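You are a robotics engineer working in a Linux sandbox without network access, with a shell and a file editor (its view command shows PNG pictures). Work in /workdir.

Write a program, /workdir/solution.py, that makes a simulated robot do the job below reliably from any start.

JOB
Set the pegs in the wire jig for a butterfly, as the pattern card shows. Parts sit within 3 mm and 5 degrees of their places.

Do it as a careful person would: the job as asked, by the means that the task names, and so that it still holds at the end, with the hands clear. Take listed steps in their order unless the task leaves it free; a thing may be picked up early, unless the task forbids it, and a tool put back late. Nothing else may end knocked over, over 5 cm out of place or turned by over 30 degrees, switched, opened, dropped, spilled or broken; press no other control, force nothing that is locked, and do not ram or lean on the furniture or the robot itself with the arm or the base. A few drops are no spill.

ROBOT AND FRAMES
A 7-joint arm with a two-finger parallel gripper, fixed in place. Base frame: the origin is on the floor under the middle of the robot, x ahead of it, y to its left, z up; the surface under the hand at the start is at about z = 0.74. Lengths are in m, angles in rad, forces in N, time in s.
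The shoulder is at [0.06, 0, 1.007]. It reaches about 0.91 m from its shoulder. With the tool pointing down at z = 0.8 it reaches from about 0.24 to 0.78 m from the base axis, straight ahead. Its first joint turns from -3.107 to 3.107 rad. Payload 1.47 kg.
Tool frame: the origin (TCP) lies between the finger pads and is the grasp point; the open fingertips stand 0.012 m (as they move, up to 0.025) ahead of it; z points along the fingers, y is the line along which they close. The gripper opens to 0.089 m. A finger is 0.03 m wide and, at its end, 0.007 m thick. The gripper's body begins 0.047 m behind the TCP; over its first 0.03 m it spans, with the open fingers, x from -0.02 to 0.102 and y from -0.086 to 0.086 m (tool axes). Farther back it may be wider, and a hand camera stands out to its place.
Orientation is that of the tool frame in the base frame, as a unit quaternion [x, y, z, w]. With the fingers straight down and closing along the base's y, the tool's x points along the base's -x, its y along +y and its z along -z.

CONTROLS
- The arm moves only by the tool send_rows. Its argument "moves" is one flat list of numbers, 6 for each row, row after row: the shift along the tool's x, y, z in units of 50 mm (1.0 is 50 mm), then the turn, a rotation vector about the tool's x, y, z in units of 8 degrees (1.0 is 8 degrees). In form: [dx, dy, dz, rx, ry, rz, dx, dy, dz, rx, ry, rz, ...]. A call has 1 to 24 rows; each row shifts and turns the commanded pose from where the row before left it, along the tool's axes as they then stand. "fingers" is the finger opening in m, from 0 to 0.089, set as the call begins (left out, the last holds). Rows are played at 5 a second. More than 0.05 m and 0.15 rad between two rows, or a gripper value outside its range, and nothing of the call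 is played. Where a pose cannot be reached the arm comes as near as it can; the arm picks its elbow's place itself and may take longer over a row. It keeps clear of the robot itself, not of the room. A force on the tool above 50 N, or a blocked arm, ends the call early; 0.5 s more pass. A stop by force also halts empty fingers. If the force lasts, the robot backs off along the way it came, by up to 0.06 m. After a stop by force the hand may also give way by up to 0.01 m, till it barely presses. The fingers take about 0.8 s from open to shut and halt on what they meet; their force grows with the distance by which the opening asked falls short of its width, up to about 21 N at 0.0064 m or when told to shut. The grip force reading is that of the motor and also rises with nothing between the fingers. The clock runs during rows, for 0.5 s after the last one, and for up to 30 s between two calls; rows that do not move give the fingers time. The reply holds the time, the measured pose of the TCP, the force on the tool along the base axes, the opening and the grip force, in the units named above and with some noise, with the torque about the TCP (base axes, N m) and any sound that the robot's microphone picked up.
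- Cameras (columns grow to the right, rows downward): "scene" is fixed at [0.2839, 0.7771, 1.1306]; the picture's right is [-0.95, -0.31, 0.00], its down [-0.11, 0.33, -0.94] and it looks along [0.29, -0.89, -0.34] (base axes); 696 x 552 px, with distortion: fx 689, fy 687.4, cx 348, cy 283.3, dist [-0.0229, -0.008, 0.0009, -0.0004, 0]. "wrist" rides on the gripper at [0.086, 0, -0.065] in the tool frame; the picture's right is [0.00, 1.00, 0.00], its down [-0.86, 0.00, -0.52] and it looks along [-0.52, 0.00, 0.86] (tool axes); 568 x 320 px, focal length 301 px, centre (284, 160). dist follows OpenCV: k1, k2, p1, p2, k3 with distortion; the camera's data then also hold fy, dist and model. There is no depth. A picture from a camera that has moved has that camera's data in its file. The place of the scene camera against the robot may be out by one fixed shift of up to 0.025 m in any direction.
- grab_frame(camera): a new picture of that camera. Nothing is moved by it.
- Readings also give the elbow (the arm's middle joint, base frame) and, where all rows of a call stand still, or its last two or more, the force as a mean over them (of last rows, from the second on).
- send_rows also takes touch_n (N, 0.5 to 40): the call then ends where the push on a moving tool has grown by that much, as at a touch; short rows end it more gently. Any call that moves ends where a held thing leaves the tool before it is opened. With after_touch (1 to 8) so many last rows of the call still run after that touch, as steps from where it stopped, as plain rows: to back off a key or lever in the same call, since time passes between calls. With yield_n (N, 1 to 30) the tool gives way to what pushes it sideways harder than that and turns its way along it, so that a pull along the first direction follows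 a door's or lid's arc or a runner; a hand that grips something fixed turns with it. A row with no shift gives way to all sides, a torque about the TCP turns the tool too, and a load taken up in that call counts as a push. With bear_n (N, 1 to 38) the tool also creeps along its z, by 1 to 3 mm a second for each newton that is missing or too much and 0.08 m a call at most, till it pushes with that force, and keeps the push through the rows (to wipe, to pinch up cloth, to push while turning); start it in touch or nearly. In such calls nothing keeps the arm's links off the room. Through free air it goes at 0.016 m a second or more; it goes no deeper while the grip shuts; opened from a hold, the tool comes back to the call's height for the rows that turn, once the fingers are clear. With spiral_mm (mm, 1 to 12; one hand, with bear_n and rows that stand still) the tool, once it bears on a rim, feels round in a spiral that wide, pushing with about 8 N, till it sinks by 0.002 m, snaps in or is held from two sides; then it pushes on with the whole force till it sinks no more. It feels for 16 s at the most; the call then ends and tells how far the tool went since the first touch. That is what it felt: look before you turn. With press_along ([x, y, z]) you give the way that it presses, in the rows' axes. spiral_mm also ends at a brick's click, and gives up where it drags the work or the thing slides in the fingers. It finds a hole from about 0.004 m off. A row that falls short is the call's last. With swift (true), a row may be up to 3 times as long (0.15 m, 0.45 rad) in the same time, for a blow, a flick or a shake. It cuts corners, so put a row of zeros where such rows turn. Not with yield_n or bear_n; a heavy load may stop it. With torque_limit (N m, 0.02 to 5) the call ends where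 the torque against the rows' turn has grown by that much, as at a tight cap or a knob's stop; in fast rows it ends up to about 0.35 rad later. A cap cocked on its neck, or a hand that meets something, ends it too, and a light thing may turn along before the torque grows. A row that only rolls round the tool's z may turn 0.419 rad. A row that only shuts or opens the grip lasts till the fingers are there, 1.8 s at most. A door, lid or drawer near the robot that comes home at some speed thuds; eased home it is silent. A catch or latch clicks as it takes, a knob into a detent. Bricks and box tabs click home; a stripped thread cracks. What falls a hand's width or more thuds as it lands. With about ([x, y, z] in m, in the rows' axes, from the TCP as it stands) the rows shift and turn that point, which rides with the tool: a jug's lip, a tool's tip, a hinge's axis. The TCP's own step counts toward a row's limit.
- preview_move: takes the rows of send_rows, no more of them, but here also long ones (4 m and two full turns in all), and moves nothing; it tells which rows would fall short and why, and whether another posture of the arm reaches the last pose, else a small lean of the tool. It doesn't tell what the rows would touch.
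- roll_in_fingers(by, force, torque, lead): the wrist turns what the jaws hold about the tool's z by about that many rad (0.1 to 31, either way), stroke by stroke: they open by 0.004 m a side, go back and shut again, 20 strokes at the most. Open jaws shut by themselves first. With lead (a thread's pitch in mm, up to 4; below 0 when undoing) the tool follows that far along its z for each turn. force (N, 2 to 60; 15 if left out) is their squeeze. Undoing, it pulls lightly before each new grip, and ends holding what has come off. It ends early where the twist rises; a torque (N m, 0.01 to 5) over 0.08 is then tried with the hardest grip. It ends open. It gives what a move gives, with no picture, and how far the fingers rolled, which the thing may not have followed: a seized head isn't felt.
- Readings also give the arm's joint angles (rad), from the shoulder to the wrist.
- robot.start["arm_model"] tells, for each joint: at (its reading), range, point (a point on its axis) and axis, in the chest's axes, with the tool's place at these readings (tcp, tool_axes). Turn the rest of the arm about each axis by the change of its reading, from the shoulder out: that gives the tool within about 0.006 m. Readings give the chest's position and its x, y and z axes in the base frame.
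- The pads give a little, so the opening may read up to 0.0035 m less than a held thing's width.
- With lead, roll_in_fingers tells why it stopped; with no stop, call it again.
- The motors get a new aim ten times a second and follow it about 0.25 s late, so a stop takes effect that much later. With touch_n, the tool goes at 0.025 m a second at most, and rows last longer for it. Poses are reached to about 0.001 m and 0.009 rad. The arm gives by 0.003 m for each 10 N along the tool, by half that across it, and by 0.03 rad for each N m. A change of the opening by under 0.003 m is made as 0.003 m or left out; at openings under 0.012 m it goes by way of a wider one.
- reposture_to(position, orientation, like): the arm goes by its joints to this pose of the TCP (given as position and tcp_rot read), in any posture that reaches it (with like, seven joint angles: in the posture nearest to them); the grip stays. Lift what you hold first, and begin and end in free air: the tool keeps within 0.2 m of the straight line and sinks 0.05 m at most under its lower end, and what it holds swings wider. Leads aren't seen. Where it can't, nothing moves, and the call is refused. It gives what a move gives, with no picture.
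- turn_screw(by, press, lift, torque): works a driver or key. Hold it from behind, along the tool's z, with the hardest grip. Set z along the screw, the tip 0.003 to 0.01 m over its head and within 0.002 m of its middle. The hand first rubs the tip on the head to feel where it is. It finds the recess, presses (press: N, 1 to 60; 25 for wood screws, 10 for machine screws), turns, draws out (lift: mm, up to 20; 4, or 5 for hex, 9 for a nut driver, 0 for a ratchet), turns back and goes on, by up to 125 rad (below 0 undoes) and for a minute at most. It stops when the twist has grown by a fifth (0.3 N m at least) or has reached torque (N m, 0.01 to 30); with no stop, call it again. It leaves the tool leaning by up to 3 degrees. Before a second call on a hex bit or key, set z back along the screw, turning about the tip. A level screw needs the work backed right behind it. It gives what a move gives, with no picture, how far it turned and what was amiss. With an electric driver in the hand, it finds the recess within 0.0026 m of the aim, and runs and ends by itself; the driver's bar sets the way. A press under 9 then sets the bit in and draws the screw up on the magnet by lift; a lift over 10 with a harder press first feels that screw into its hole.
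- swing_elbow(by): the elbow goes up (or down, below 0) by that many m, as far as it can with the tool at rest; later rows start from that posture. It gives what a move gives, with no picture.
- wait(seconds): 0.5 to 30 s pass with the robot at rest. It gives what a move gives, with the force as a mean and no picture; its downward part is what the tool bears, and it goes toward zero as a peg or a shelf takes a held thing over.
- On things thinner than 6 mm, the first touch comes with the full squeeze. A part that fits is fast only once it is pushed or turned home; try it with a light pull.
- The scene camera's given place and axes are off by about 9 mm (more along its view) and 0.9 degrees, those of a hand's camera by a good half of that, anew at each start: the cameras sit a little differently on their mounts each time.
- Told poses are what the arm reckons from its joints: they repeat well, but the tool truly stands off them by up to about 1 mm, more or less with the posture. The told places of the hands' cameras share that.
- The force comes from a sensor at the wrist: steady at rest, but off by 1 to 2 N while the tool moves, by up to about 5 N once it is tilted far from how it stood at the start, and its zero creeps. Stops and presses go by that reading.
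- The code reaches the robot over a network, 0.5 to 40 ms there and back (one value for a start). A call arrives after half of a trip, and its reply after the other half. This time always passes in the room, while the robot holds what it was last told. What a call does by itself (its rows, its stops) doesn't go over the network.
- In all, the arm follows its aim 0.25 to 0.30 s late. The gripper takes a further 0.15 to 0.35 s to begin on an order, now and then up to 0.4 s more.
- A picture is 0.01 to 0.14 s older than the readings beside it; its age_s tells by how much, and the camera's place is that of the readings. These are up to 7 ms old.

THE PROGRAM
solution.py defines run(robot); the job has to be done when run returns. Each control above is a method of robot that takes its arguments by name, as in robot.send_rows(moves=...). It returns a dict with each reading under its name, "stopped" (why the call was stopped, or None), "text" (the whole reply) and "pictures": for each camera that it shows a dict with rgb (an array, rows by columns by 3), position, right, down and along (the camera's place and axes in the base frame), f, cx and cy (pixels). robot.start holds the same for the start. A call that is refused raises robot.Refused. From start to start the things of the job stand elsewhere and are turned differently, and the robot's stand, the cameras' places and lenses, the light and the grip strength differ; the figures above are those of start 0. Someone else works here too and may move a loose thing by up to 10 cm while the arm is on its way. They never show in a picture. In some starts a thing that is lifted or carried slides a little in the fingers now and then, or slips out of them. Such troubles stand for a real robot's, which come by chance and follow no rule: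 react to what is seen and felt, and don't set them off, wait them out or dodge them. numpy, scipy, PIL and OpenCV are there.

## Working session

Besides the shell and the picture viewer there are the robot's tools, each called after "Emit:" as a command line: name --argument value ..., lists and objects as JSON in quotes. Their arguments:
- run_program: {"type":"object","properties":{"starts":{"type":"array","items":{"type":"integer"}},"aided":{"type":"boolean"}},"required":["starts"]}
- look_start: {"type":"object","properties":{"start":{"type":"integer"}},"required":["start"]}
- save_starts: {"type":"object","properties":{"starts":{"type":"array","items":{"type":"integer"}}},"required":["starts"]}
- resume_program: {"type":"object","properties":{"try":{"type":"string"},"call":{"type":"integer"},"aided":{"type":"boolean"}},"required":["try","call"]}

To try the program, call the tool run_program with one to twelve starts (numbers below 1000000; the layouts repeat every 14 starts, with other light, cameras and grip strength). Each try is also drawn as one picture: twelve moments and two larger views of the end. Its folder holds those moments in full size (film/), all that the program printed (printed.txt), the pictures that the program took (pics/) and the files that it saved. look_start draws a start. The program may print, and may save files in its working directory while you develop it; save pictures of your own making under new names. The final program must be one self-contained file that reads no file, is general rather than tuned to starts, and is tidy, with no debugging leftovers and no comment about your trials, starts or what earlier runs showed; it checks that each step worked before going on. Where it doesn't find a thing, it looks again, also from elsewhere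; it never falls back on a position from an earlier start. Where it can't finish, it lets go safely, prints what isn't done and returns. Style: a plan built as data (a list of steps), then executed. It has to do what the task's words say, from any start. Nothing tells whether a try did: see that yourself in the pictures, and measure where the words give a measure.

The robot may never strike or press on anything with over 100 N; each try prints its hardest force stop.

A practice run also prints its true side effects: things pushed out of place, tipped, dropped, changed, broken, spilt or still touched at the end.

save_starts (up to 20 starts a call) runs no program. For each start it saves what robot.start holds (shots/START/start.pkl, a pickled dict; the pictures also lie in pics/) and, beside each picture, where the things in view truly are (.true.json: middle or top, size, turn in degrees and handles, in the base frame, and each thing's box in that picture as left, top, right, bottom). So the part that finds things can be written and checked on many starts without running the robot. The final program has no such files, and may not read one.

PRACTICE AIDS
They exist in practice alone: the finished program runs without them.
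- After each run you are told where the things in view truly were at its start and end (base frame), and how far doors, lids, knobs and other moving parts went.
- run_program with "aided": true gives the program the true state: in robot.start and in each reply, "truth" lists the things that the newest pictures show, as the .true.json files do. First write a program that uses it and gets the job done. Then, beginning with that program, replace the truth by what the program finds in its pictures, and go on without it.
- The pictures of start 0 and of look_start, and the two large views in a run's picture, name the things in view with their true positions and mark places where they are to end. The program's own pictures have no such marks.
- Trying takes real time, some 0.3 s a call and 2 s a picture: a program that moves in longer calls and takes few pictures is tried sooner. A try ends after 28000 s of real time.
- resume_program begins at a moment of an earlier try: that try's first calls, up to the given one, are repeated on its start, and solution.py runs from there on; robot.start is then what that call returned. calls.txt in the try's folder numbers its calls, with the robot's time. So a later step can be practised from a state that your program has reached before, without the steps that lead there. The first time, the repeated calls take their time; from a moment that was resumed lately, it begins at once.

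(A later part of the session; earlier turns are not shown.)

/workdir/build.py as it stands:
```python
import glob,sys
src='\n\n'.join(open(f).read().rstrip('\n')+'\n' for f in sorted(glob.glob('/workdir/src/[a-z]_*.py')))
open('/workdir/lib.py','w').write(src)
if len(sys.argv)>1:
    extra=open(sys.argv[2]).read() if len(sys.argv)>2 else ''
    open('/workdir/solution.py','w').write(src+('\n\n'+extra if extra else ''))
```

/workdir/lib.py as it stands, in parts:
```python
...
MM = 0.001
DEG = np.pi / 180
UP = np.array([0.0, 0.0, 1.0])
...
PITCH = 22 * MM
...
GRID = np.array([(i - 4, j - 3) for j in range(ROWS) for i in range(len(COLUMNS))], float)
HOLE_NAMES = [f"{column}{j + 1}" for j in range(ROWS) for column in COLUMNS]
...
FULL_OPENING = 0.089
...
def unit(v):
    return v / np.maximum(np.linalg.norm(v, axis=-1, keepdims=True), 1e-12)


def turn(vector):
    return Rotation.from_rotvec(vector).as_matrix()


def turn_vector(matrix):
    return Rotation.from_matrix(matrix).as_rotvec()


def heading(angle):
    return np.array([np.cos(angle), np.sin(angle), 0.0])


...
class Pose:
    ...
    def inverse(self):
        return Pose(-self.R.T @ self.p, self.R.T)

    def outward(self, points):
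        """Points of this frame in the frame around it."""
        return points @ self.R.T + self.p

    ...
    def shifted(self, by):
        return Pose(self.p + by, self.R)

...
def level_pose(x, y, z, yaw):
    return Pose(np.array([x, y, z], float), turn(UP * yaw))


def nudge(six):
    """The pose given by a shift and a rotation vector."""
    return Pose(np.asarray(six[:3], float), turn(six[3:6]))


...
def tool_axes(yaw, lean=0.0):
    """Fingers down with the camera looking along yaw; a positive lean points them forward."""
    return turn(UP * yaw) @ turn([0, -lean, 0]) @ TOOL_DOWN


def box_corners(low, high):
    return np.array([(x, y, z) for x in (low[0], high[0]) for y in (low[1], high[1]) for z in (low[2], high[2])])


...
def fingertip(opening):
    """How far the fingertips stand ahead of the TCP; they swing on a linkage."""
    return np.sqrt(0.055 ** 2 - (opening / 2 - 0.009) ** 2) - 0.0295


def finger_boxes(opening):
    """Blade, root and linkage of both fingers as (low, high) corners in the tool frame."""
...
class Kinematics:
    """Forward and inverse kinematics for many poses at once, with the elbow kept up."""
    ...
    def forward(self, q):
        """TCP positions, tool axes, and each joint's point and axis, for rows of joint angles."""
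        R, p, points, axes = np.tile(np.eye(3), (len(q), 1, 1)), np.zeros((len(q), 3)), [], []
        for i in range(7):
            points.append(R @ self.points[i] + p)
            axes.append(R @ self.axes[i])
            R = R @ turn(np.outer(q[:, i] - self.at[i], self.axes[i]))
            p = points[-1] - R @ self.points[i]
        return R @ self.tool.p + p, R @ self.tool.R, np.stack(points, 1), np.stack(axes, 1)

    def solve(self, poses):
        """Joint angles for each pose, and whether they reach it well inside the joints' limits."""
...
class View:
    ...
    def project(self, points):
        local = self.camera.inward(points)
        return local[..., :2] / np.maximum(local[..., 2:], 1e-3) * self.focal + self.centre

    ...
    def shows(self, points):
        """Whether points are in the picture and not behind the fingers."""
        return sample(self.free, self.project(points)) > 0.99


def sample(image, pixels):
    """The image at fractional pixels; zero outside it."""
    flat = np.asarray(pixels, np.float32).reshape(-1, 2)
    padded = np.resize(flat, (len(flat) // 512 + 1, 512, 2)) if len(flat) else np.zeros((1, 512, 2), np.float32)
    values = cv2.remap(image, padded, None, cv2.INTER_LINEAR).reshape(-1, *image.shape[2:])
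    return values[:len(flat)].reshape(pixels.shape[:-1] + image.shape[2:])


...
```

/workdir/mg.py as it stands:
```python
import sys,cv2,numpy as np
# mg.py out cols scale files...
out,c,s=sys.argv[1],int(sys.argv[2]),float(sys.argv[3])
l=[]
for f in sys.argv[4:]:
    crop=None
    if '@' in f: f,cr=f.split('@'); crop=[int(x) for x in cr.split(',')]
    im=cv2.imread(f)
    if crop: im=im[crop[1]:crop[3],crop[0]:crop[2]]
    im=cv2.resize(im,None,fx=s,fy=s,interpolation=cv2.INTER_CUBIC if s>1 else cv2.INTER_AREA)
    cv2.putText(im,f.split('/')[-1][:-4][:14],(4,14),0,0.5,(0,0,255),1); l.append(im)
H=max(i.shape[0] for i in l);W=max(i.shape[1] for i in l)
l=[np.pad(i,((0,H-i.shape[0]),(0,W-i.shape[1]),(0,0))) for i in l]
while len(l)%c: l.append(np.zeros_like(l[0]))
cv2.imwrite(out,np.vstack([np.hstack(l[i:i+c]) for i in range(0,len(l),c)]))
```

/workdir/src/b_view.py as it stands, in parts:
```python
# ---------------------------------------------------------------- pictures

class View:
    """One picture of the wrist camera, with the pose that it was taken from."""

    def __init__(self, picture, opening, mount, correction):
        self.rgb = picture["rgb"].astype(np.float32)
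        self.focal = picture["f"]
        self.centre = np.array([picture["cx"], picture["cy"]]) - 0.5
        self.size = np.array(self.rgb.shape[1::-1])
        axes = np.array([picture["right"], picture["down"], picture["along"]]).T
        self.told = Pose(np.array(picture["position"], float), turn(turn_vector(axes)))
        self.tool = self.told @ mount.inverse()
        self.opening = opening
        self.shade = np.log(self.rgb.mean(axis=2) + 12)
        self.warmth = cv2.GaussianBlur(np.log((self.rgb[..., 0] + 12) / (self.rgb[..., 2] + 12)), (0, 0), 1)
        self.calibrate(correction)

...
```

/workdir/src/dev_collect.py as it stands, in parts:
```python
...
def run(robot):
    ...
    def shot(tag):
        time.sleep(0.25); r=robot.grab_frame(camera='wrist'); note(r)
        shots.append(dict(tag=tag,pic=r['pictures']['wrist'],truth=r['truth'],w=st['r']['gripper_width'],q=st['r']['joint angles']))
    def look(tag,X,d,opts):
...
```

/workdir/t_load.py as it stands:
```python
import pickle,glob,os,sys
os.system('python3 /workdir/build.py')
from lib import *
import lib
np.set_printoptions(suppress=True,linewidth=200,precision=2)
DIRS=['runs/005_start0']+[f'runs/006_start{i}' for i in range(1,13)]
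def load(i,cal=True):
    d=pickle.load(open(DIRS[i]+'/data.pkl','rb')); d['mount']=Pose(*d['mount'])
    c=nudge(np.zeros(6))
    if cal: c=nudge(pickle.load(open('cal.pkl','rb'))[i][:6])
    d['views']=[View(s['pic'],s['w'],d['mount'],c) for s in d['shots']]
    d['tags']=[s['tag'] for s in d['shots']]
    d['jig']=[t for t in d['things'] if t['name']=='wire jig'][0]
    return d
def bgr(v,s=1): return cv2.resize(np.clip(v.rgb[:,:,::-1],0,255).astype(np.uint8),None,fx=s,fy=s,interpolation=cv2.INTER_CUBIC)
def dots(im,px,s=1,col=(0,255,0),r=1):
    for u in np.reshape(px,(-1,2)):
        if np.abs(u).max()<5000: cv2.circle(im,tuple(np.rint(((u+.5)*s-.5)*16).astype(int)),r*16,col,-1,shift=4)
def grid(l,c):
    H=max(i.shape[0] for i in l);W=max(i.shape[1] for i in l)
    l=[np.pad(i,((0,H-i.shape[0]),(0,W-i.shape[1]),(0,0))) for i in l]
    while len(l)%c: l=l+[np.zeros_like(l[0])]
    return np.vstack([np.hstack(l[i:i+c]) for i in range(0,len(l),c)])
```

```bash
cd /workdir; cat > src/e_arm.py <<'E'
# ---------------------------------------------------------------- moving

class Arm:
    """The robot's controls, with moves given as poses in the base frame."""

    def __init__(self, robot):
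        self.robot = robot
        self.reply = robot.start
        self.kinematics = Kinematics(robot.start)
        self.aim = Pose(self.pose.p, self.kinematics.tool.R)
        self.mount = self.aim.inverse() @ told_camera(robot.start["pictures"]["wrist"])
        self.correction = nudge(np.zeros(6))

    @property
    def pose(self):
        return Pose(np.array(self.reply["position"], float), Rotation.from_quat(self.reply["tcp_rot"]).as_matrix())

    @property
    def joints(self):
        return np.array(self.reply["joint angles"], float)

    @property
    def opening(self):
        return self.reply["gripper_width"]

    @property
    def force(self):
        return np.array(self.reply["wrist_force"], float)

    def picture(self):
        time.sleep(0.3)
        picture = self.robot.grab_frame(camera="wrist")["pictures"]["wrist"]
        return View(picture, self.opening, self.mount, self.correction)

    def rest(self, seconds=0.5):
        self.reply = self.robot.wait(seconds=seconds)

    def fingers(self, opening):
        self.reply = self.robot.send_rows(moves=[0.0] * 18, fingers=float(np.clip(opening, 0, FULL_OPENING)))

    def move(self, goal, step=0.03, **options):
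        """Go along a straight line. Returns why the arm stopped on the way, or None."""
        start = self.aim
        shift, spin = goal.p - start.p, turn_vector(start.R.T @ goal.R)
        count = int(max(1, np.ceil(np.linalg.norm(shift) / step), np.ceil(np.linalg.norm(spin) / 0.12)))
        rows = [np.r_[shift @ start.R @ turn(spin * i / count) / 0.05, spin / (8 * DEG)] / count for i in range(count)]
        for first in range(0, count, 24):
            self.reply = self.robot.send_rows(moves=np.ravel(rows[first:first + 24]).tolist(), **options)
            if self.reply["stopped"]:
                self.aim = self.pose
                if "on the row's line" in self.reply["stopped"] and np.linalg.norm(spin) < 0.01:
                    self.aim = Pose(start.p + unit(shift) * np.dot(self.pose.p - start.p, unit(shift)), goal.R)
                return self.reply["stopped"]
        self.aim = goal
        return None

    def swing(self, goal, joints):
        """Go by the joints through free air."""
        self.reply = self.robot.reposture_to(position=goal.p.tolist(), like=joints.tolist(),
                                             orientation=Rotation.from_matrix(goal.R).as_quat().tolist())
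        self.aim = self.pose if self.reply["stopped"] else goal
        return self.reply["stopped"]

    def settle(self, goal, within):
        """Small steps till the tool stands that near the goal, sideways; the joints move in steps of about 1 mm."""
        offset = np.zeros(3)
        for attempt in range(10):
            miss = (goal.p - self.pose.p) * [1, 1, 0]
            if np.linalg.norm(miss) < within:
                return
            offset = 0.5 * offset + 0.6 * miss + 0.3 * MM * np.sin(np.array([2.4, 3.9, 1.7]) * attempt)
            self.move(goal.shifted(offset))
            self.rest()
E
python3 - <<'E'
import re
s=open('/workdir/src/b_view.py').read()
s=s.replace('''class View:
    """One picture''','''def told_camera(picture):
    axes = np.array([picture["right"], picture["down"], picture["along"]]).T
    return Pose(np.array(picture["position"], float), turn(turn_vector(axes)))


class View:
    """One picture''')
s=s.replace('''        axes = np.array([picture["right"], picture["down"], picture["along"]]).T
        self.told = Pose(np.array(picture["position"], float), turn(turn_vector(axes)))
''','''        self.told = told_camera(picture)
''')
open('/workdir/src/b_view.py','w').write(s)
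E
cat > t_v.py <<'E'
from t_load import *
for i in range(13):
    d=load(i); print('--',i,d['jig']['centre'],d['jig']['yaw'],end=' | ')
    print('; '.join('%s %.3f %.3f %.3f t%d y%d'%(t['name'][:3],*t['centre'],t['tilt'],t['yaw']) for t in d['things'] if 'jig peg' in t['name'] and (i==0 or t['tilt']>0 or t['centre'][2]>.756)))
E
python3 t_v.py
```

```text
-- 0 [0.575, 0.012, 0.748] -172.0 | yel 0.654 0.235 0.755 t39 y-58; yel 0.613 -0.392 0.755 t37 y173; blu 0.625 -0.158 0.755 t0 y-51; blu 0.545 0.357 0.755 t0 y-50; red 0.649 0.350 0.755 t0 y117; red 0.663 -0.276 0.755 t0 y52; red 0.616 0.180 0.763 t0 y-90; red 0.518 -0.274 0.748 t90 y87; bla 0.513 0.313 0.755 t0 y140; bla 0.518 -0.241 0.755 t0 y-126; bla 0.518 0.223 0.745 t90 y93; bla 0.518 -0.354 0.745 t90 y89; bla 0.661 0.174 0.755 t0 y23; bla 0.518 -0.311 0.755 t0 y-21
-- 1 [0.616, 0.05, 0.748] -4.0 | yel 0.719 0.248 0.754 t33 y-16; yel 0.694 -0.112 0.754 t33 y102; blu 0.666 -0.290 0.763 t0 y-90; bla 0.567 0.261 0.745 t90 y-102; bla 0.608 -0.155 0.763 t0 y-90; bla 0.585 0.169 0.745 t90 y-176
-- 2 [0.708, 0.03, 0.748] -90.0 | yel 0.615 -0.275 0.754 t33 y-129; red 0.774 0.248 0.748 t90 y-88
-- 3 [0.608, 0.03, 0.748] -90.0 | yel 0.522 0.270 0.755 t40 y99; yel 0.673 -0.170 0.755 t38 y-122; red 0.558 0.365 0.763 t0 y-90; red 0.671 -0.245 0.748 t90 y76; red 0.628 -0.243 0.763 t0 y-95; bla 0.678 0.227 0.745 t90 y-88; bla 0.665 -0.297 0.745 t90 y-89
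-- 4 [0.608, 0.03, 0.748] -90.0 | yel 0.616 0.290 0.763 t0 y-90; red 0.658 0.336 0.748 t90 y-84; bla 0.516 -0.134 0.745 t90 y-101
-- 5 [0.558, 0.04, 0.748] 180.0 | yel 0.603 0.178 0.755 t39 y-130; yel 0.658 -0.159 0.754 t33 y154; blu 0.694 -0.292 0.755 t180 y-10; blu 0.604 0.419 0.752 t90 y5; red 0.503 0.326 0.748 t90 y-98; red 0.513 0.199 0.748 t90 y-89; bla 0.518 -0.223 0.745 t90 y88
-- 6 [0.658, -0.02, 0.748] -90.0 | yel 0.666 0.240 0.763 t0 y-90; red 0.638 0.125 0.748 t90 y173; red 0.567 -0.228 0.748 t90 y92; bla 0.708 -0.229 0.745 t90 y-87; bla 0.690 0.355 0.745 t90 y-2
-- 7 [0.658, -0.02, 0.748] -90.0 | yel 0.666 0.240 0.763 t0 y-90; yel 0.707 -0.178 0.754 t34 y83; blu 0.666 -0.340 0.763 t0 y-90; blu 0.758 0.320 0.755 t180 y-5; red 0.608 0.315 0.763 t0 y-90; bla 0.605 0.360 0.745 t90 y172
-- 8 [0.708, 0.03, 0.748] -90.0 | yel 0.668 0.177 0.755 t37 y-151; blu 0.713 0.440 0.755 t180 y124
-- 9 [0.658, -0.02, 0.748] -90.0 | yel 0.652 0.118 0.754 t33 y-20; yel 0.705 -0.230 0.755 t39 y-138; blu 0.714 -0.305 0.752 t44 y-65; red 0.608 0.315 0.763 t0 y-90
-- 10 [0.608, 0.13, 0.748] -90.0 | yel 0.616 0.390 0.763 t0 y-90; yel 0.512 -0.169 0.754 t33 y17; red 0.574 -0.003 0.748 t90 y123
-- 11 [0.597, 0.157, 0.748] -8.0 | yel 0.704 0.349 0.755 t40 y40; yel 0.587 -0.242 0.755 t37 y-104; blu 0.528 0.297 0.755 t180 y4; red 0.628 0.511 0.748 t90 y179; red 0.666 -0.130 0.763 t0 y-90; bla 0.715 -0.026 0.745 t90 y107; bla 0.568 -0.058 0.745 t90 y-89
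-- 12 [0.658, 0.08, 0.748] -90.0 | yel 0.666 0.340 0.763 t0 y-90; yel 0.544 -0.149 0.758 t90 y-85; blu 0.666 -0.240 0.763 t0 y-90; blu 0.686 0.497 0.755 t180 y51; bla 0.639 -0.304 0.745 t90 y-2
```

```bash
cd /workdir; cat > x_common.py <<'E'
import pickle
np.set_printoptions(suppress=True,linewidth=200,precision=2)
LOG=open('log.txt','w')
def log(*a): print(*a,file=LOG,flush=True)
def go(arm,P):
    q,ok=arm.kinematics.solve([P])
    if not ok[0]: log('not ok',P.p,q)
    s=arm.swing(P,q[0])
    if s: log('swing stopped',s)
def setup(robot,i):
    arm=Arm(robot); c=pickle.load(open('/workdir/cal.pkl','rb'))[i]
    arm.correction=nudge(c[:6]); return arm,level_pose(*c[6:])
def hole(jig,name): return jig.outward(np.r_[GRID[HOLE_NAMES.index(name)]*PITCH,0])
def state(arm): r=arm.reply; return 'F',np.array(r['wrist_force']),'T',np.array(r['wrist_torque']),'w',r['gripper_width'],'g',r['grip_force'],'t',r['time']
def truth(robot,name,near):
    T=[t for t in robot.grab_frame(camera='wrist')['truth'] if name in t['name'] and 'jig peg' in t['name']]
    if not T: return None
    t=min(T,key=lambda t:np.linalg.norm(np.array(t['centre'])-near)); return t['centre'],t['tilt'],t['yaw']
E
cat > x1.py <<'E'
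def run(robot):
    arm,jig=setup(robot,0)
    R=tool_axes(0*DEG); R=tool_axes(-15*DEG)
    w=0.011; X=np.array([0.513,0.313,0.7605+fingertip(w)])
    arm.fingers(w+0.014)
    go(arm,Pose(X+UP*.06,R)); arm.picture()
    log(arm.move(Pose(X,R),touch_n=3),state(arm)); arm.picture()
    arm.fingers(0); log(state(arm)); arm.picture(); zg=arm.pose.p[2]
    arm.move(Pose(X+UP*.05,R)); log(state(arm),arm.pose.p*1000,truth(robot,'black',X))
    H=hole(jig,'D4'); top=np.r_[H[:2],zg+0.016]
    arm.move(Pose(top+UP*.03,R)); 
    for dy in (0,0.5,1,1.5,2,3,-0.5,-1,-1.5,-2,-3):
        P=Pose(top+R[:,1]*dy*MM+UP*0.003,R)
        arm.move(P); arm.settle(P,0.25*MM); a=(arm.pose.p-top)@R*1000
        s=arm.move(arm.aim.shifted(-UP*.016),touch_n=3)
        log(dy,a,'->',(arm.pose.p-top)@R*1000,bool(s),*state(arm))
        if dy==0: arm.picture()
        arm.move(P)
    arm.picture()
    P=Pose(top+R[:,1]*3*MM+UP*0.001,R); arm.move(P)
    r=robot.send_rows(moves=[0]*12,bear_n=6,spiral_mm=5); arm.reply=r; arm.aim=arm.pose
    log(r['text'],(arm.pose.p-top)@R*1000)
    arm.fingers(w+.012); arm.move(arm.aim.shifted(UP*.05)); log(truth(robot,'black',H),H)
E
cat x_common.py x1.py > /tmp/x.py; python3 build.py x /tmp/x.py
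```

```text
(no output)
```

Emit:
run_program --starts '[0]' --aided true

```text
start 0: the program ran to its end; ended at 179 s after 194 calls; force stops 0; side effects: none; picture: runs/008_start0/film.png
truly, at the start (base frame, m): wire jig middle [0.575, 0.012, 0.748], turned -172.0 degrees; yellow jig peg middle [0.654, 0.235, 0.755], turned -58.0 degrees; yellow jig peg middle [0.613, -0.392, 0.755], turned 173.0 degrees; blue jig peg middle [0.625, -0.158, 0.755], turned -51.0 degrees; blue jig peg middle [0.545, 0.357, 0.755], turned -50.0 degrees; red jig peg middle [0.649, 0.35, 0.755], turned 117.0 degrees; red jig peg middle [0.663, -0.276, 0.755], turned 52.0 degrees; red jig peg middle [0.616, 0.18, 0.763], turned -90.0 degrees; red jig peg middle [0.518, -0.274, 0.748], turned 87.0 degrees; black jig peg middle [0.513, 0.313, 0.755], turned 140.0 degrees; black jig peg middle [0.518, -0.241, 0.755], turned -126.0 degrees; black jig peg middle [0.518, 0.223, 0.745], turned 93.0 degrees; black jig peg middle [0.518, -0.354, 0.745], turned 89.0 degrees; black jig peg middle [0.661, 0.174, 0.755], turned 23.0 degrees; black jig peg middle [0.518, -0.311, 0.755], turned -21.0 degrees; pale peg block middle [0.588, 0.24, 0.749], turned -90.0 degrees
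truly, at the end (base frame, m): wire jig middle [0.575, 0.012, 0.748], turned -172.0 degrees; yellow jig peg middle [0.654, 0.235, 0.755], turned -58.0 degrees; yellow jig peg middle [0.613, -0.392, 0.755], turned 173.0 degrees; blue jig peg middle [0.625, -0.158, 0.755], turned -51.0 degrees; blue jig peg middle [0.545, 0.357, 0.755], turned -50.0 degrees; red jig peg middle [0.649, 0.35, 0.755], turned 117.0 degrees; red jig peg middle [0.663, -0.276, 0.755], turned 52.0 degrees; red jig peg middle [0.616, 0.18, 0.763], turned -90.0 degrees; red jig peg middle [0.518, -0.274, 0.748], turned 87.0 degrees; black jig peg middle [0.597, 0.015, 0.761], turned 134.0 degrees; black jig peg middle [0.518, -0.241, 0.755], turned -126.0 degrees; black jig peg middle [0.518, 0.223, 0.745], turned 93.0 degrees; black jig peg middle [0.518, -0.354, 0.745], turned 89.0 degrees; black jig peg middle [0.661, 0.174, 0.755], turned 23.0 degrees; black jig peg middle [0.518, -0.311, 0.755], turned -21.0 degrees; pattern card middle [0.834, -0.029, 0.873], turned -86.0 degrees
```

```bash
cd /workdir; d=$(ls -d runs/* | tail -1); cat $d/log.txt; ls $d/pics
```

```text
None ('F', array([0.1, 0. , 0.2]), 'T', array([0.  , 0.01, 0.  ]), 'w', 0.0247, 'g', 0.1, 't', 7.6)
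('F', array([0. , 0.3, 0.3]), 'T', array([-0.04,  0.  ,  0.  ]), 'w', 0.011, 'g', 21.1, 't', 9.7)
('F', array([ 0. , -0.1,  0.2]), 'T', array([0.  , 0.01, 0.  ]), 'w', 0.011, 'g', 20.9, 't', 11.0) [513.2 313.  836.2] ([0.513, 0.313, 0.806], 2, 140.0)
0 [-0.17  0.06 -3.  ] -> [-0.56  0.16  0.9 ] True F [0.  0.  0.2] T [0.01 0.   0.01] w 0.0106 g 20.7 t 17.3
0.5 [-0.43  0.23 -3.2 ] -> [-0.38  0.42  1.3 ] True F [ 0.  -0.2  0.5] T [ 0.03 -0.01  0.01] w 0.0106 g 20.6 t 37.8
1 [ 0.05  1.24 -3.2 ] -> [-0.81  1.16  1.3 ] True F [-0.2 -0.2  0.4] T [ 0.04 -0.03  0.  ] w 0.0106 g 20.6 t 47.5
1.5 [-0.04  1.68 -2.2 ] -> [-0.58  1.62  1.2 ] True F [-0.1 -0.5  0.4] T [-0.01 -0.01  0.  ] w 0.0106 g 20.6 t 55.4
2 [-0.64  2.56 -3.5 ] -> [-1.22  2.31  0.5 ] True F [-0.1 -0.4  0.6] T [ 0.   -0.01  0.  ] w 0.0106 g 21.0 t 75.6
3 [-0.55  3.26 -3.2 ] -> [-0.87  3.25  0.3 ] True F [-0.2 -0.6  0.5] T [ 0.06 -0.02  0.  ] w 0.0106 g 21.2 t 95.8
-0.5 [-0.76 -0.61 -3.2 ] -> [-1.19 -0.29  9.7 ] True F [-0.1 -0.7  0.9] T [ 0.08 -0.04  0.  ] w 0.0106 g 21.0 t 116.3
-1 [-0.8  -1.12 -3.6 ] -> [-0.3  -0.43 10.1 ] True F [ 0.  -0.4  0.8] T [ 0.12 -0.1   0.  ] w 0.0106 g 21.7 t 136.9
-1.5 [-0.   -1.64 -2.9 ] -> [-0.13 -0.58 10.3 ] True F [-0.2  0.2  0.8] T [ 0.12 -0.09  0.  ] w 0.0106 g 20.8 t 141.7
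-2 [-0.08 -1.93 -3.3 ] -> [ 0.42 -0.83 10.6 ] True F [-0.3  0.3  0.7] T [ 0.14 -0.1   0.01] w 0.0106 g 21.3 t 149.9
-3 [ 0.05 -3.   -2.9 ] -> [ 0.   -2.79  0.8 ] True F [-0.4 -0.7  0. ] T [ 0.11 -0.07  0.  ] w 0.0106 g 21.1 t 170.3
time: 176.7
position: [0.5986, 0.0157, 0.7915]
tcp_rot: [0.131, 0.991, -0.005, 0.005]
wrist_force: [0.7, -0.7, 0.7]
mean force: [-1.05, -1.24, 4.32]
wrist_torque: [0.07, -0.1, 0.0]
gripper_width: 0.0106
grip_force: 21.5
joint angles: [0.077, 0.463, -0.047, 1.965, 0.014, 0.705, -2.855]
elbow: [0.238, 0.0109, 1.246]
joints allow a turn about the tool's z of: [6.283, -0.873]
the tool went since the first touch: [-0.0015, -0.0022, -0.0095]
chest position: [-0.0001, -0.0001, 1.0071]
chest axes: [[1.0, 0.0, 0.0], [0.0, 1.0, 0.0], [0.0, 0.0, 1.0]]
stopped in row 2: it sank and bears again, or is held from two sides; the commanded pose is now the measured one [-0.6   0.38 10.4 ]
([0.597, 0.015, 0.761], 0, 134.0) [0.6  0.02 0.76]
000_scene.json
000_scene.png
000_wrist.json
000_wrist.png
003_wrist.json
003_wrist.png
006_wrist.json
006_wrist.png
008_wrist.json
008_wrist.png
010_wrist.json
010_wrist.png
017_wrist.json
017_wrist.png
217_wrist.json
217_wrist.png
222_wrist.json
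222_wrist.png
```

```bash
cd /workdir
cat >> x_common.py <<'E'
def grasp(top,axis,y,gamma,s,x,d,w):
    a=np.array([np.sin(gamma),0,np.cos(gamma)]); n=np.cross([0,1,0],a)
    R=np.c_[np.cross(y,axis),y,axis]@np.c_[n,[0,1,0],a].T
    G=np.array([x,0,fingertip(w)-d])
    return Pose(top+s*axis-R@G,R)
def low(P,w): return min(P.outward(box_corners(*b))[:,2].min() for b in finger_boxes(w))
E
cat > x1.py <<'E'
def run(robot):
    arm,jig=setup(robot,0)
    w=0.011; ax=heading(3*DEG); top=np.array([0.518,0.223,0.7455])-0.015*ax; y=-np.cross(UP,ax)
    g=(30*DEG,0.004,-0.0115,0.0028,w)
    P=grasp(top,ax,y,*g); log(P.R,low(P,w))
    arm.fingers(w+0.012)
    go(arm,Pose(P.p+UP*.12,tool_axes(120*DEG)))
    go(arm,P.shifted(UP*.05)); arm.picture()
    log(arm.move(P,touch_n=3),state(arm),(arm.pose.p-P.p)*1000); arm.picture(); robot.grab_frame(camera='scene')
    arm.fingers(0); log(state(arm)); arm.picture()
    arm.move(P.shifted(UP*.05)); log(state(arm),arm.pose.p*1000,truth(robot,'black',top))
    H=hole(jig,'D4')
    Q=grasp(H+UP*.02,-UP,heading(150*DEG),*g); log(Q.R,low(Q,w))
    go(arm,Q.shifted(UP*.05)); log(truth(robot,'black',H),H*1000)
    arm.move(Q.shifted(UP*.013)); log(truth(robot,'black',H))
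    s=arm.move(Q.shifted(-UP*.003),touch_n=3); log(s,(arm.pose.p-Q.p)*1000,state(arm),truth(robot,'black',H))
    arm.move(Q.shifted(UP*.013)); arm.move(Q.shifted(UP*.011+[.002,.002,0]))
    r=robot.send_rows(moves=[0]*12,bear_n=4,spiral_mm=5,press_along=list(-Q.R[2])); arm.reply=r; arm.aim=arm.pose
    log(r['stopped'],(arm.pose.p-Q.p)*1000,truth(robot,'black',H))
    arm.move(Q.shifted(UP*.05))
    S=np.array([.43,.1,.74]); Q=grasp(S+UP*.03,-UP,heading(150*DEG),*g)
    go(arm,Q.shifted(UP*.06)); s=arm.move(Q.shifted(-UP*.003),touch_n=2); log(s,(arm.pose.p-Q.p)*1000,state(arm),truth(robot,'black',S))
    arm.fingers(w+.012); log(truth(robot,'black',S)); arm.move(arm.aim.shifted(UP*.05)); log(truth(robot,'black',S))
E
cat x_common.py x1.py > /tmp/x.py; python3 build.py x /tmp/x.py
```

```text
(no output)
```

Emit:
run_program --starts '[0]' --aided true

```text
start 0: the program ran to its end; ended at 51 s after 29 calls; force stops 0; side effects: none; picture: runs/009_start0/film.png
truly, at the start (base frame, m): wire jig middle [0.575, 0.012, 0.748], turned -172.0 degrees; yellow jig peg middle [0.654, 0.235, 0.755], turned -58.0 degrees; yellow jig peg middle [0.613, -0.392, 0.755], turned 173.0 degrees; blue jig peg middle [0.625, -0.158, 0.755], turned -51.0 degrees; blue jig peg middle [0.545, 0.357, 0.755], turned -50.0 degrees; red jig peg middle [0.649, 0.35, 0.755], turned 117.0 degrees; red jig peg middle [0.663, -0.276, 0.755], turned 52.0 degrees; red jig peg middle [0.616, 0.18, 0.763], turned -90.0 degrees; red jig peg middle [0.518, -0.274, 0.748], turned 87.0 degrees; black jig peg middle [0.513, 0.313, 0.755], turned 140.0 degrees; black jig peg middle [0.518, -0.241, 0.755], turned -126.0 degrees; black jig peg middle [0.518, 0.223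, 0.745], turned 93.0 degrees; black jig peg middle [0.518, -0.354, 0.745], turned 89.0 degrees; black jig peg middle [0.661, 0.174, 0.755], turned 23.0 degrees; black jig peg middle [0.518, -0.311, 0.755], turned -21.0 degrees; pale peg block middle [0.588, 0.24, 0.749], turned -90.0 degrees
truly, at the end (base frame, m): wire jig middle [0.575, 0.012, 0.748], turned -172.0 degrees; yellow jig peg middle [0.654, 0.235, 0.755], turned -58.0 degrees; yellow jig peg middle [0.613, -0.392, 0.755], turned 173.0 degrees; blue jig peg middle [0.625, -0.158, 0.755], turned -51.0 degrees; blue jig peg middle [0.545, 0.357, 0.755], turned -50.0 degrees; red jig peg middle [0.649, 0.35, 0.755], turned 117.0 degrees; red jig peg middle [0.663, -0.276, 0.755], turned 52.0 degrees; red jig peg middle [0.616, 0.18, 0.763], turned -90.0 degrees; black jig peg middle [0.513, 0.313, 0.755], turned 140.0 degrees; black jig peg middle [0.414, 0.075, 0.746], turned -30.0 degrees; black jig peg middle [0.661, 0.174, 0.755], turned 23.0 degrees; pale peg block middle [0.588, 0.24, 0.749], turned -90.0 degrees; dark peg block middle [0.588, -0.28, 0.749], turned -90.0 degrees; pattern card middle [0.834, -0.029, 0.873], turned -86.0 degrees
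```

```bash
cd /workdir; d=$(ls -d runs/* | tail -1); cat $d/log.txt; python3 mg.py v/a.png 3 0.8 $(ls $d/pics/*.png | tail -n +3)
```

```text
[[ 0.5   0.05  0.86]
 [ 0.03 -1.    0.05]
 [ 0.87  0.   -0.5 ]] 0.7410689110867545
not ok [0.49 0.22 0.82] [[ 0.52  0.2   0.1   2.53 -2.34  0.74  2.79]]
None ('F', array([-0.2,  0.1, -0.2]), 'T', array([-0.05,  0.01, -0.01]), 'w', 0.0228, 'g', 0.1, 't', 13.6) [-0.12  0.1  -0.65]
('F', array([-0.2,  0.2,  0.2]), 'T', array([-0.06,  0.02, -0.02]), 'w', 0.0106, 'g', 20.4, 't', 15.5)
('F', array([-0.1,  0.3,  0.2]), 'T', array([-0.06,  0.05, -0.03]), 'w', 0.0106, 'g', 20.8, 't', 16.7) [493.1 221.6 816.7] ([0.517, 0.223, 0.796], 89, 92.0)
[[-0.43 -0.87  0.25]
 [-0.75  0.5   0.43]
 [-0.5   0.   -0.87]] 0.7556898001891426
([0.594, 0.009, 0.814], 43, -77.0) [597.92  15.49 755.36]
([0.594, 0.009, 0.778], 43, -77.0)
stopped in row 1: the force on the tool changed by as much as was asked; the commanded pose now lies on the row's line, as far along as the tool got [-0.2   0.12  3.62] ('F', array([0. , 0.1, 0.2]), 'T', array([-0.07,  0.04,  0.01]), 'w', 0.0106, 'g', 20.6, 't', 23.3) ([0.594, 0.009, 0.768], 45, -76.0)
None [-3.7   1.12  2.42] ([0.59, 0.009, 0.767], 49, -74.0)
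None [ 0.03 -0.29 -3.31] ('F', array([-0.3, -0.1,  0.3]), 'T', array([-0.03,  0.  , -0.01]), 'w', 0.0106, 'g', 21.1, 't', 48.3) ([0.426, 0.093, 0.756], 49, -74.0)
([0.414, 0.075, 0.746], 90, -30.0)
([0.414, 0.075, 0.746], 90, -30.0)
```

View /workdir/v/a.png

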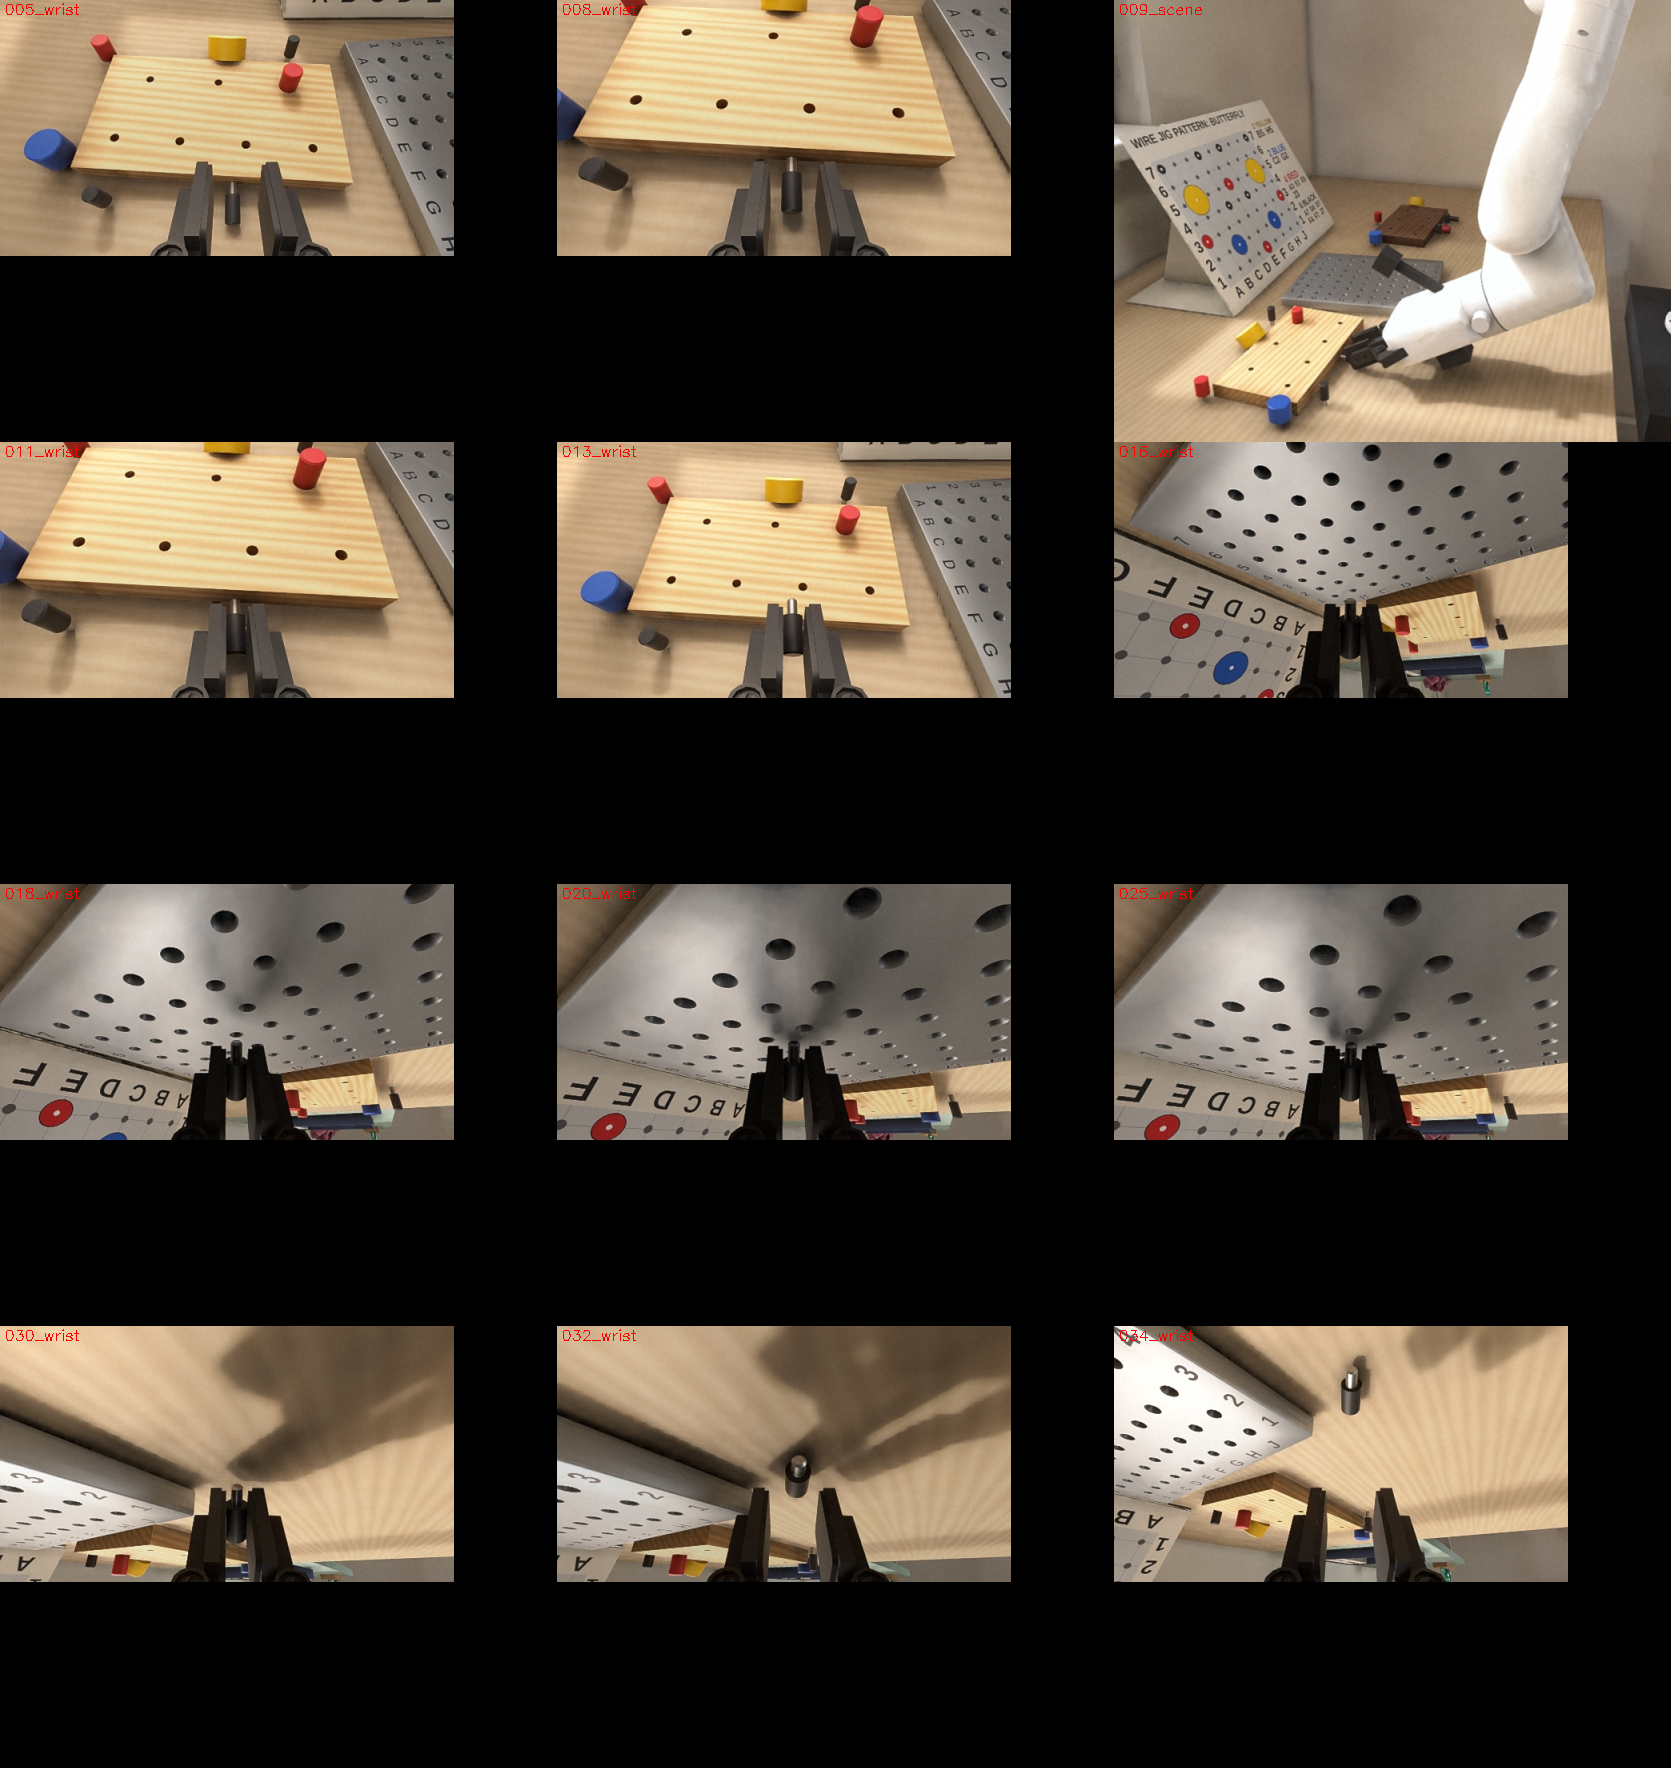

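```bash
cd /workdir; cat > x1.py <<'E'
def run(robot):
    arm,jig=setup(robot,0)
    w=0.011; ax=heading(3*DEG); top=np.array([0.518,0.223,0.7455])-0.015*ax; y=-np.cross(UP,ax)
    g=(30*DEG,0.004,-0.0115,0.0028,w)
    P=grasp(top,ax,y,*g)
    arm.fingers(w+0.012)
    go(arm,Pose(P.p+UP*.12,tool_axes(120*DEG)))
    go(arm,P.shifted(UP*.05))
    log(arm.move(P,touch_n=3),state(arm),(arm.pose.p-P.p)*1000)
    arm.fingers(0); log(state(arm))
    arm.move(P.shifted(UP*.10)); log(state(arm),arm.pose.p*1000,truth(robot,'black',top))
    H=hole(jig,'D4')
    Q=grasp(H+UP*.02,-UP,heading(150*DEG),*g)
    q=arm.kinematics.solve([P.shifted(UP*.05),Q.shifted(UP*.05)])[0]; log(q); p,R,_,_=arm.kinematics.forward(np.linspace(*q,12)); log(p[:,2]*1000, (p+R[:,:,2]*.045)[:,2]*1000)
    for l in (-45,-30,-15,0):
        arm.move(Pose(arm.aim.p,tool_axes(183*DEG,l*DEG))); log(l,truth(robot,'black',arm.aim.p))
    go(arm,Pose(Q.p+UP*.1,tool_axes(60*DEG))); log(truth(robot,'black',arm.aim.p))
    arm.move(Q.shifted(UP*.05)); log(truth(robot,'black',H),H*1000)
    arm.move(Q.shifted(UP*.013)); log(truth(robot,'black',H))
    s=arm.move(Q.shifted(-UP*.003),touch_n=3); log(s,(arm.pose.p-Q.p)*1000,state(arm),truth(robot,'black',H))
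    arm.move(Q.shifted(UP*.013)); arm.move(Q.shifted(UP*.011+[.002,.002,0]))
    r=robot.send_rows(moves=[0]*12,bear_n=4,spiral_mm=5,press_along=list(-Q.R[2])); arm.reply=r; arm.aim=arm.pose
    log(r['stopped'],(arm.pose.p-Q.p)*1000,truth(robot,'black',H))
    arm.move(Q.shifted(UP*.05))
    S=np.array([.43,.1,.74]); Q=grasp(S+UP*.03,-UP,heading(150*DEG),*g)
    arm.move(Q.shifted(UP*.06)); s=arm.move(Q.shifted(-UP*.003),touch_n=2); log(s,(arm.pose.p-Q.p)*1000,state(arm),truth(robot,'black',S))
    arm.fingers(w+.012); log(truth(robot,'black',S)); arm.move(arm.aim.shifted(UP*.05)); log(truth(robot,'black',S))
E
cat x_common.py x1.py > /tmp/x.py; python3 build.py x /tmp/x.py
```

```text
(no output)
```

Emit:
run_program --starts '[0]' --aided true

```text
start 0: the program ran to its end; ended at 44 s after 35 calls; force stops 0; side effects: none; picture: runs/010_start0/film.png
truly, at the start (base frame, m): wire jig middle [0.575, 0.012, 0.748], turned -172.0 degrees; yellow jig peg middle [0.654, 0.235, 0.755], turned -58.0 degrees; yellow jig peg middle [0.613, -0.392, 0.755], turned 173.0 degrees; blue jig peg middle [0.625, -0.158, 0.755], turned -51.0 degrees; blue jig peg middle [0.545, 0.357, 0.755], turned -50.0 degrees; red jig peg middle [0.649, 0.35, 0.755], turned 117.0 degrees; red jig peg middle [0.663, -0.276, 0.755], turned 52.0 degrees; red jig peg middle [0.616, 0.18, 0.763], turned -90.0 degrees; red jig peg middle [0.518, -0.274, 0.748], turned 87.0 degrees; black jig peg middle [0.513, 0.313, 0.755], turned 140.0 degrees; black jig peg middle [0.518, -0.241, 0.755], turned -126.0 degrees; black jig peg middle [0.518, 0.223, 0.745], turned 93.0 degrees; black jig peg middle [0.518, -0.354, 0.745], turned 89.0 degrees; black jig peg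 middle [0.661, 0.174, 0.755], turned 23.0 degrees; black jig peg middle [0.518, -0.311, 0.755], turned -21.0 degrees; pale peg block middle [0.588, 0.24, 0.749], turned -90.0 degrees
truly, at the end (base frame, m): wire jig middle [0.575, 0.012, 0.748], turned -172.0 degrees; yellow jig peg middle [0.654, 0.235, 0.755], turned -58.0 degrees; yellow jig peg middle [0.613, -0.392, 0.755], turned 173.0 degrees; blue jig peg middle [0.625, -0.158, 0.755], turned -51.0 degrees; blue jig peg middle [0.545, 0.357, 0.755], turned -50.0 degrees; red jig peg middle [0.649, 0.35, 0.755], turned 117.0 degrees; red jig peg middle [0.663, -0.276, 0.755], turned 52.0 degrees; red jig peg middle [0.616, 0.18, 0.763], turned -90.0 degrees; black jig peg middle [0.513, 0.313, 0.755], turned 140.0 degrees; black jig peg middle [0.429, 0.1, 0.755], turned -85.0 degrees; black jig peg middle [0.661, 0.174, 0.755], turned 23.0 degrees; pale peg block middle [0.588, 0.24, 0.749], turned -90.0 degrees; dark peg block middle [0.588, -0.28, 0.749], turned -90.0 degrees; pattern card middle [0.834, -0.029, 0.873], turned -86.0 degrees
```

```bash
cd /workdir; d=$(ls -d runs/* | tail -1); cat $d/log.txt
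```

```text
not ok [0.49 0.22 0.82] [[ 0.52  0.2   0.1   2.53 -2.34  0.74  2.79]]
None ('F', array([-0.3,  0.1,  0. ]), 'T', array([-0.05,  0.  , -0.01]), 'w', 0.0228, 'g', 0.1, 't', 13.3) [ 0.18 -0.    0.15]
('F', array([-0.2,  0.2,  0.2]), 'T', array([-0.05,  0.03, -0.01]), 'w', 0.0106, 'g', 20.8, 't', 14.8)
('F', array([ 0.1,  0. , -0.1]), 'T', array([-0.03,  0.02,  0.01]), 'w', 0.0106, 'g', 20.8, 't', 16.2) [492.9 221.8 866.7] ([0.513, 0.313, 0.755], 0, 140.0)
[[ 0.52  0.2   0.1   2.53 -2.34  0.74  2.79]
 [-0.14  0.3   0.    2.15  0.84  0.67  1.29]]
[816.75 813.56 808.09 801.32 794.44 788.74 785.5  785.87 790.71 800.55 815.49 835.18] [794.25 788.63 780.01 769.61 758.94 749.68 743.47 741.8  745.81 756.2  773.14 796.21]
-45 ([0.511, 0.223, 0.84], 74, 72.0)
-30 ([0.503, 0.222, 0.836], 59, 57.0)
-15 ([0.495, 0.221, 0.834], 44, 48.0)
0 ([0.487, 0.222, 0.835], 29, 42.0)
([0.59, 0.002, 0.853], 29, -81.0)
([0.598, 0.015, 0.811], 1, -85.0) [597.92  15.49 755.36]
([0.598, 0.015, 0.774], 1, -85.0)
stopped in row 1: the force on the tool changed by as much as was asked; the commanded pose now lies on the row's line, as far along as the tool got [ 0.4  -0.48  9.12] ('F', array([ 0. , -0.1,  0.2]), 'T', array([-0.03,  0.03,  0.01]), 'w', 0.0106, 'g', 21.0, 't', 27.1) ([0.598, 0.015, 0.77], 2, -85.0)
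stopped in row 2: it sank and bears again, or is held from two sides; the commanded pose is now the measured one [-0.3  -0.58  0.12] ([0.597, 0.015, 0.761], 2, -85.0)
stopped in row 3: the force on the tool changed by as much as was asked; the commanded pose now lies on the row's line, as far along as the tool got [-0.07 -0.19 -0.61] ('F', array([-0.5, -0.5,  1.7]), 'T', array([-0.02, -0.01, -0.01]), 'w', 0.0106, 'g', 20.2, 't', 40.2) ([0.43, 0.1, 0.755], 2, -85.0)
([0.429, 0.1, 0.755], 0, -85.0)
([0.429, 0.1, 0.755], 0, -85.0)
```

```bash
cd /workdir
cat > t_ev.py <<'E'
from t_load import *
import pickle
cal=pickle.load(open('cal.pkl','rb'))
def white(d,i):
    jig=level_pose(*cal[i][6:]); out=[]
    for v,t in zip(d['views'],d['tags']):
        if t=='jig':
            P=jig.outward(np.c_[(GRID+.5)*PITCH,np.zeros(63)]); P=P[v.shows(P)]
            L=np.log(sample(v.rgb,v.project(P))+12); out.append(L-L.mean(1,keepdims=True))
    return np.median(np.vstack(out),0)
if __name__=='__main__':
  ims=[]
  for i,k in [(0,20),(3,21),(5,20),(6,21),(11,20),(12,21)]:
    d=load(i); w=white(d,i); v=d['views'][k]; print(i,w)
    L=np.log(cv2.GaussianBlur(v.rgb,(0,0),0.7)+12)-w; rg=L[...,0]-L[...,1]; gb=L[...,1]-L[...,2]; b=L.mean(2); b=b-np.median(b)
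    k=np.minimum((0.27-0.2*b-(rg+gb))/0.08,(-0.1-b)/0.2); k=np.minimum(k,(0.15+rg+gb)/.08)
    e=np.clip(k,-1,1)*v.free
    ims+= [bgr(v),np.repeat((e*127+128).astype(np.uint8)[...,None],3,2)]
  cv2.imwrite('v/a.png',cv2.resize(grid(ims,4),None,fx=.75,fy=.75,interpolation=cv2.INTER_AREA))
E
python3 t_ev.py
```

```text
0 [ 0.04 -0.   -0.04]
3 [ 0.03 -0.01 -0.03]
5 [ 0.03  0.02 -0.05]
6 [ 0.    0.01 -0.02]
11 [ 0.03  0.   -0.03]
12 [ 0.01  0.   -0.02]
```

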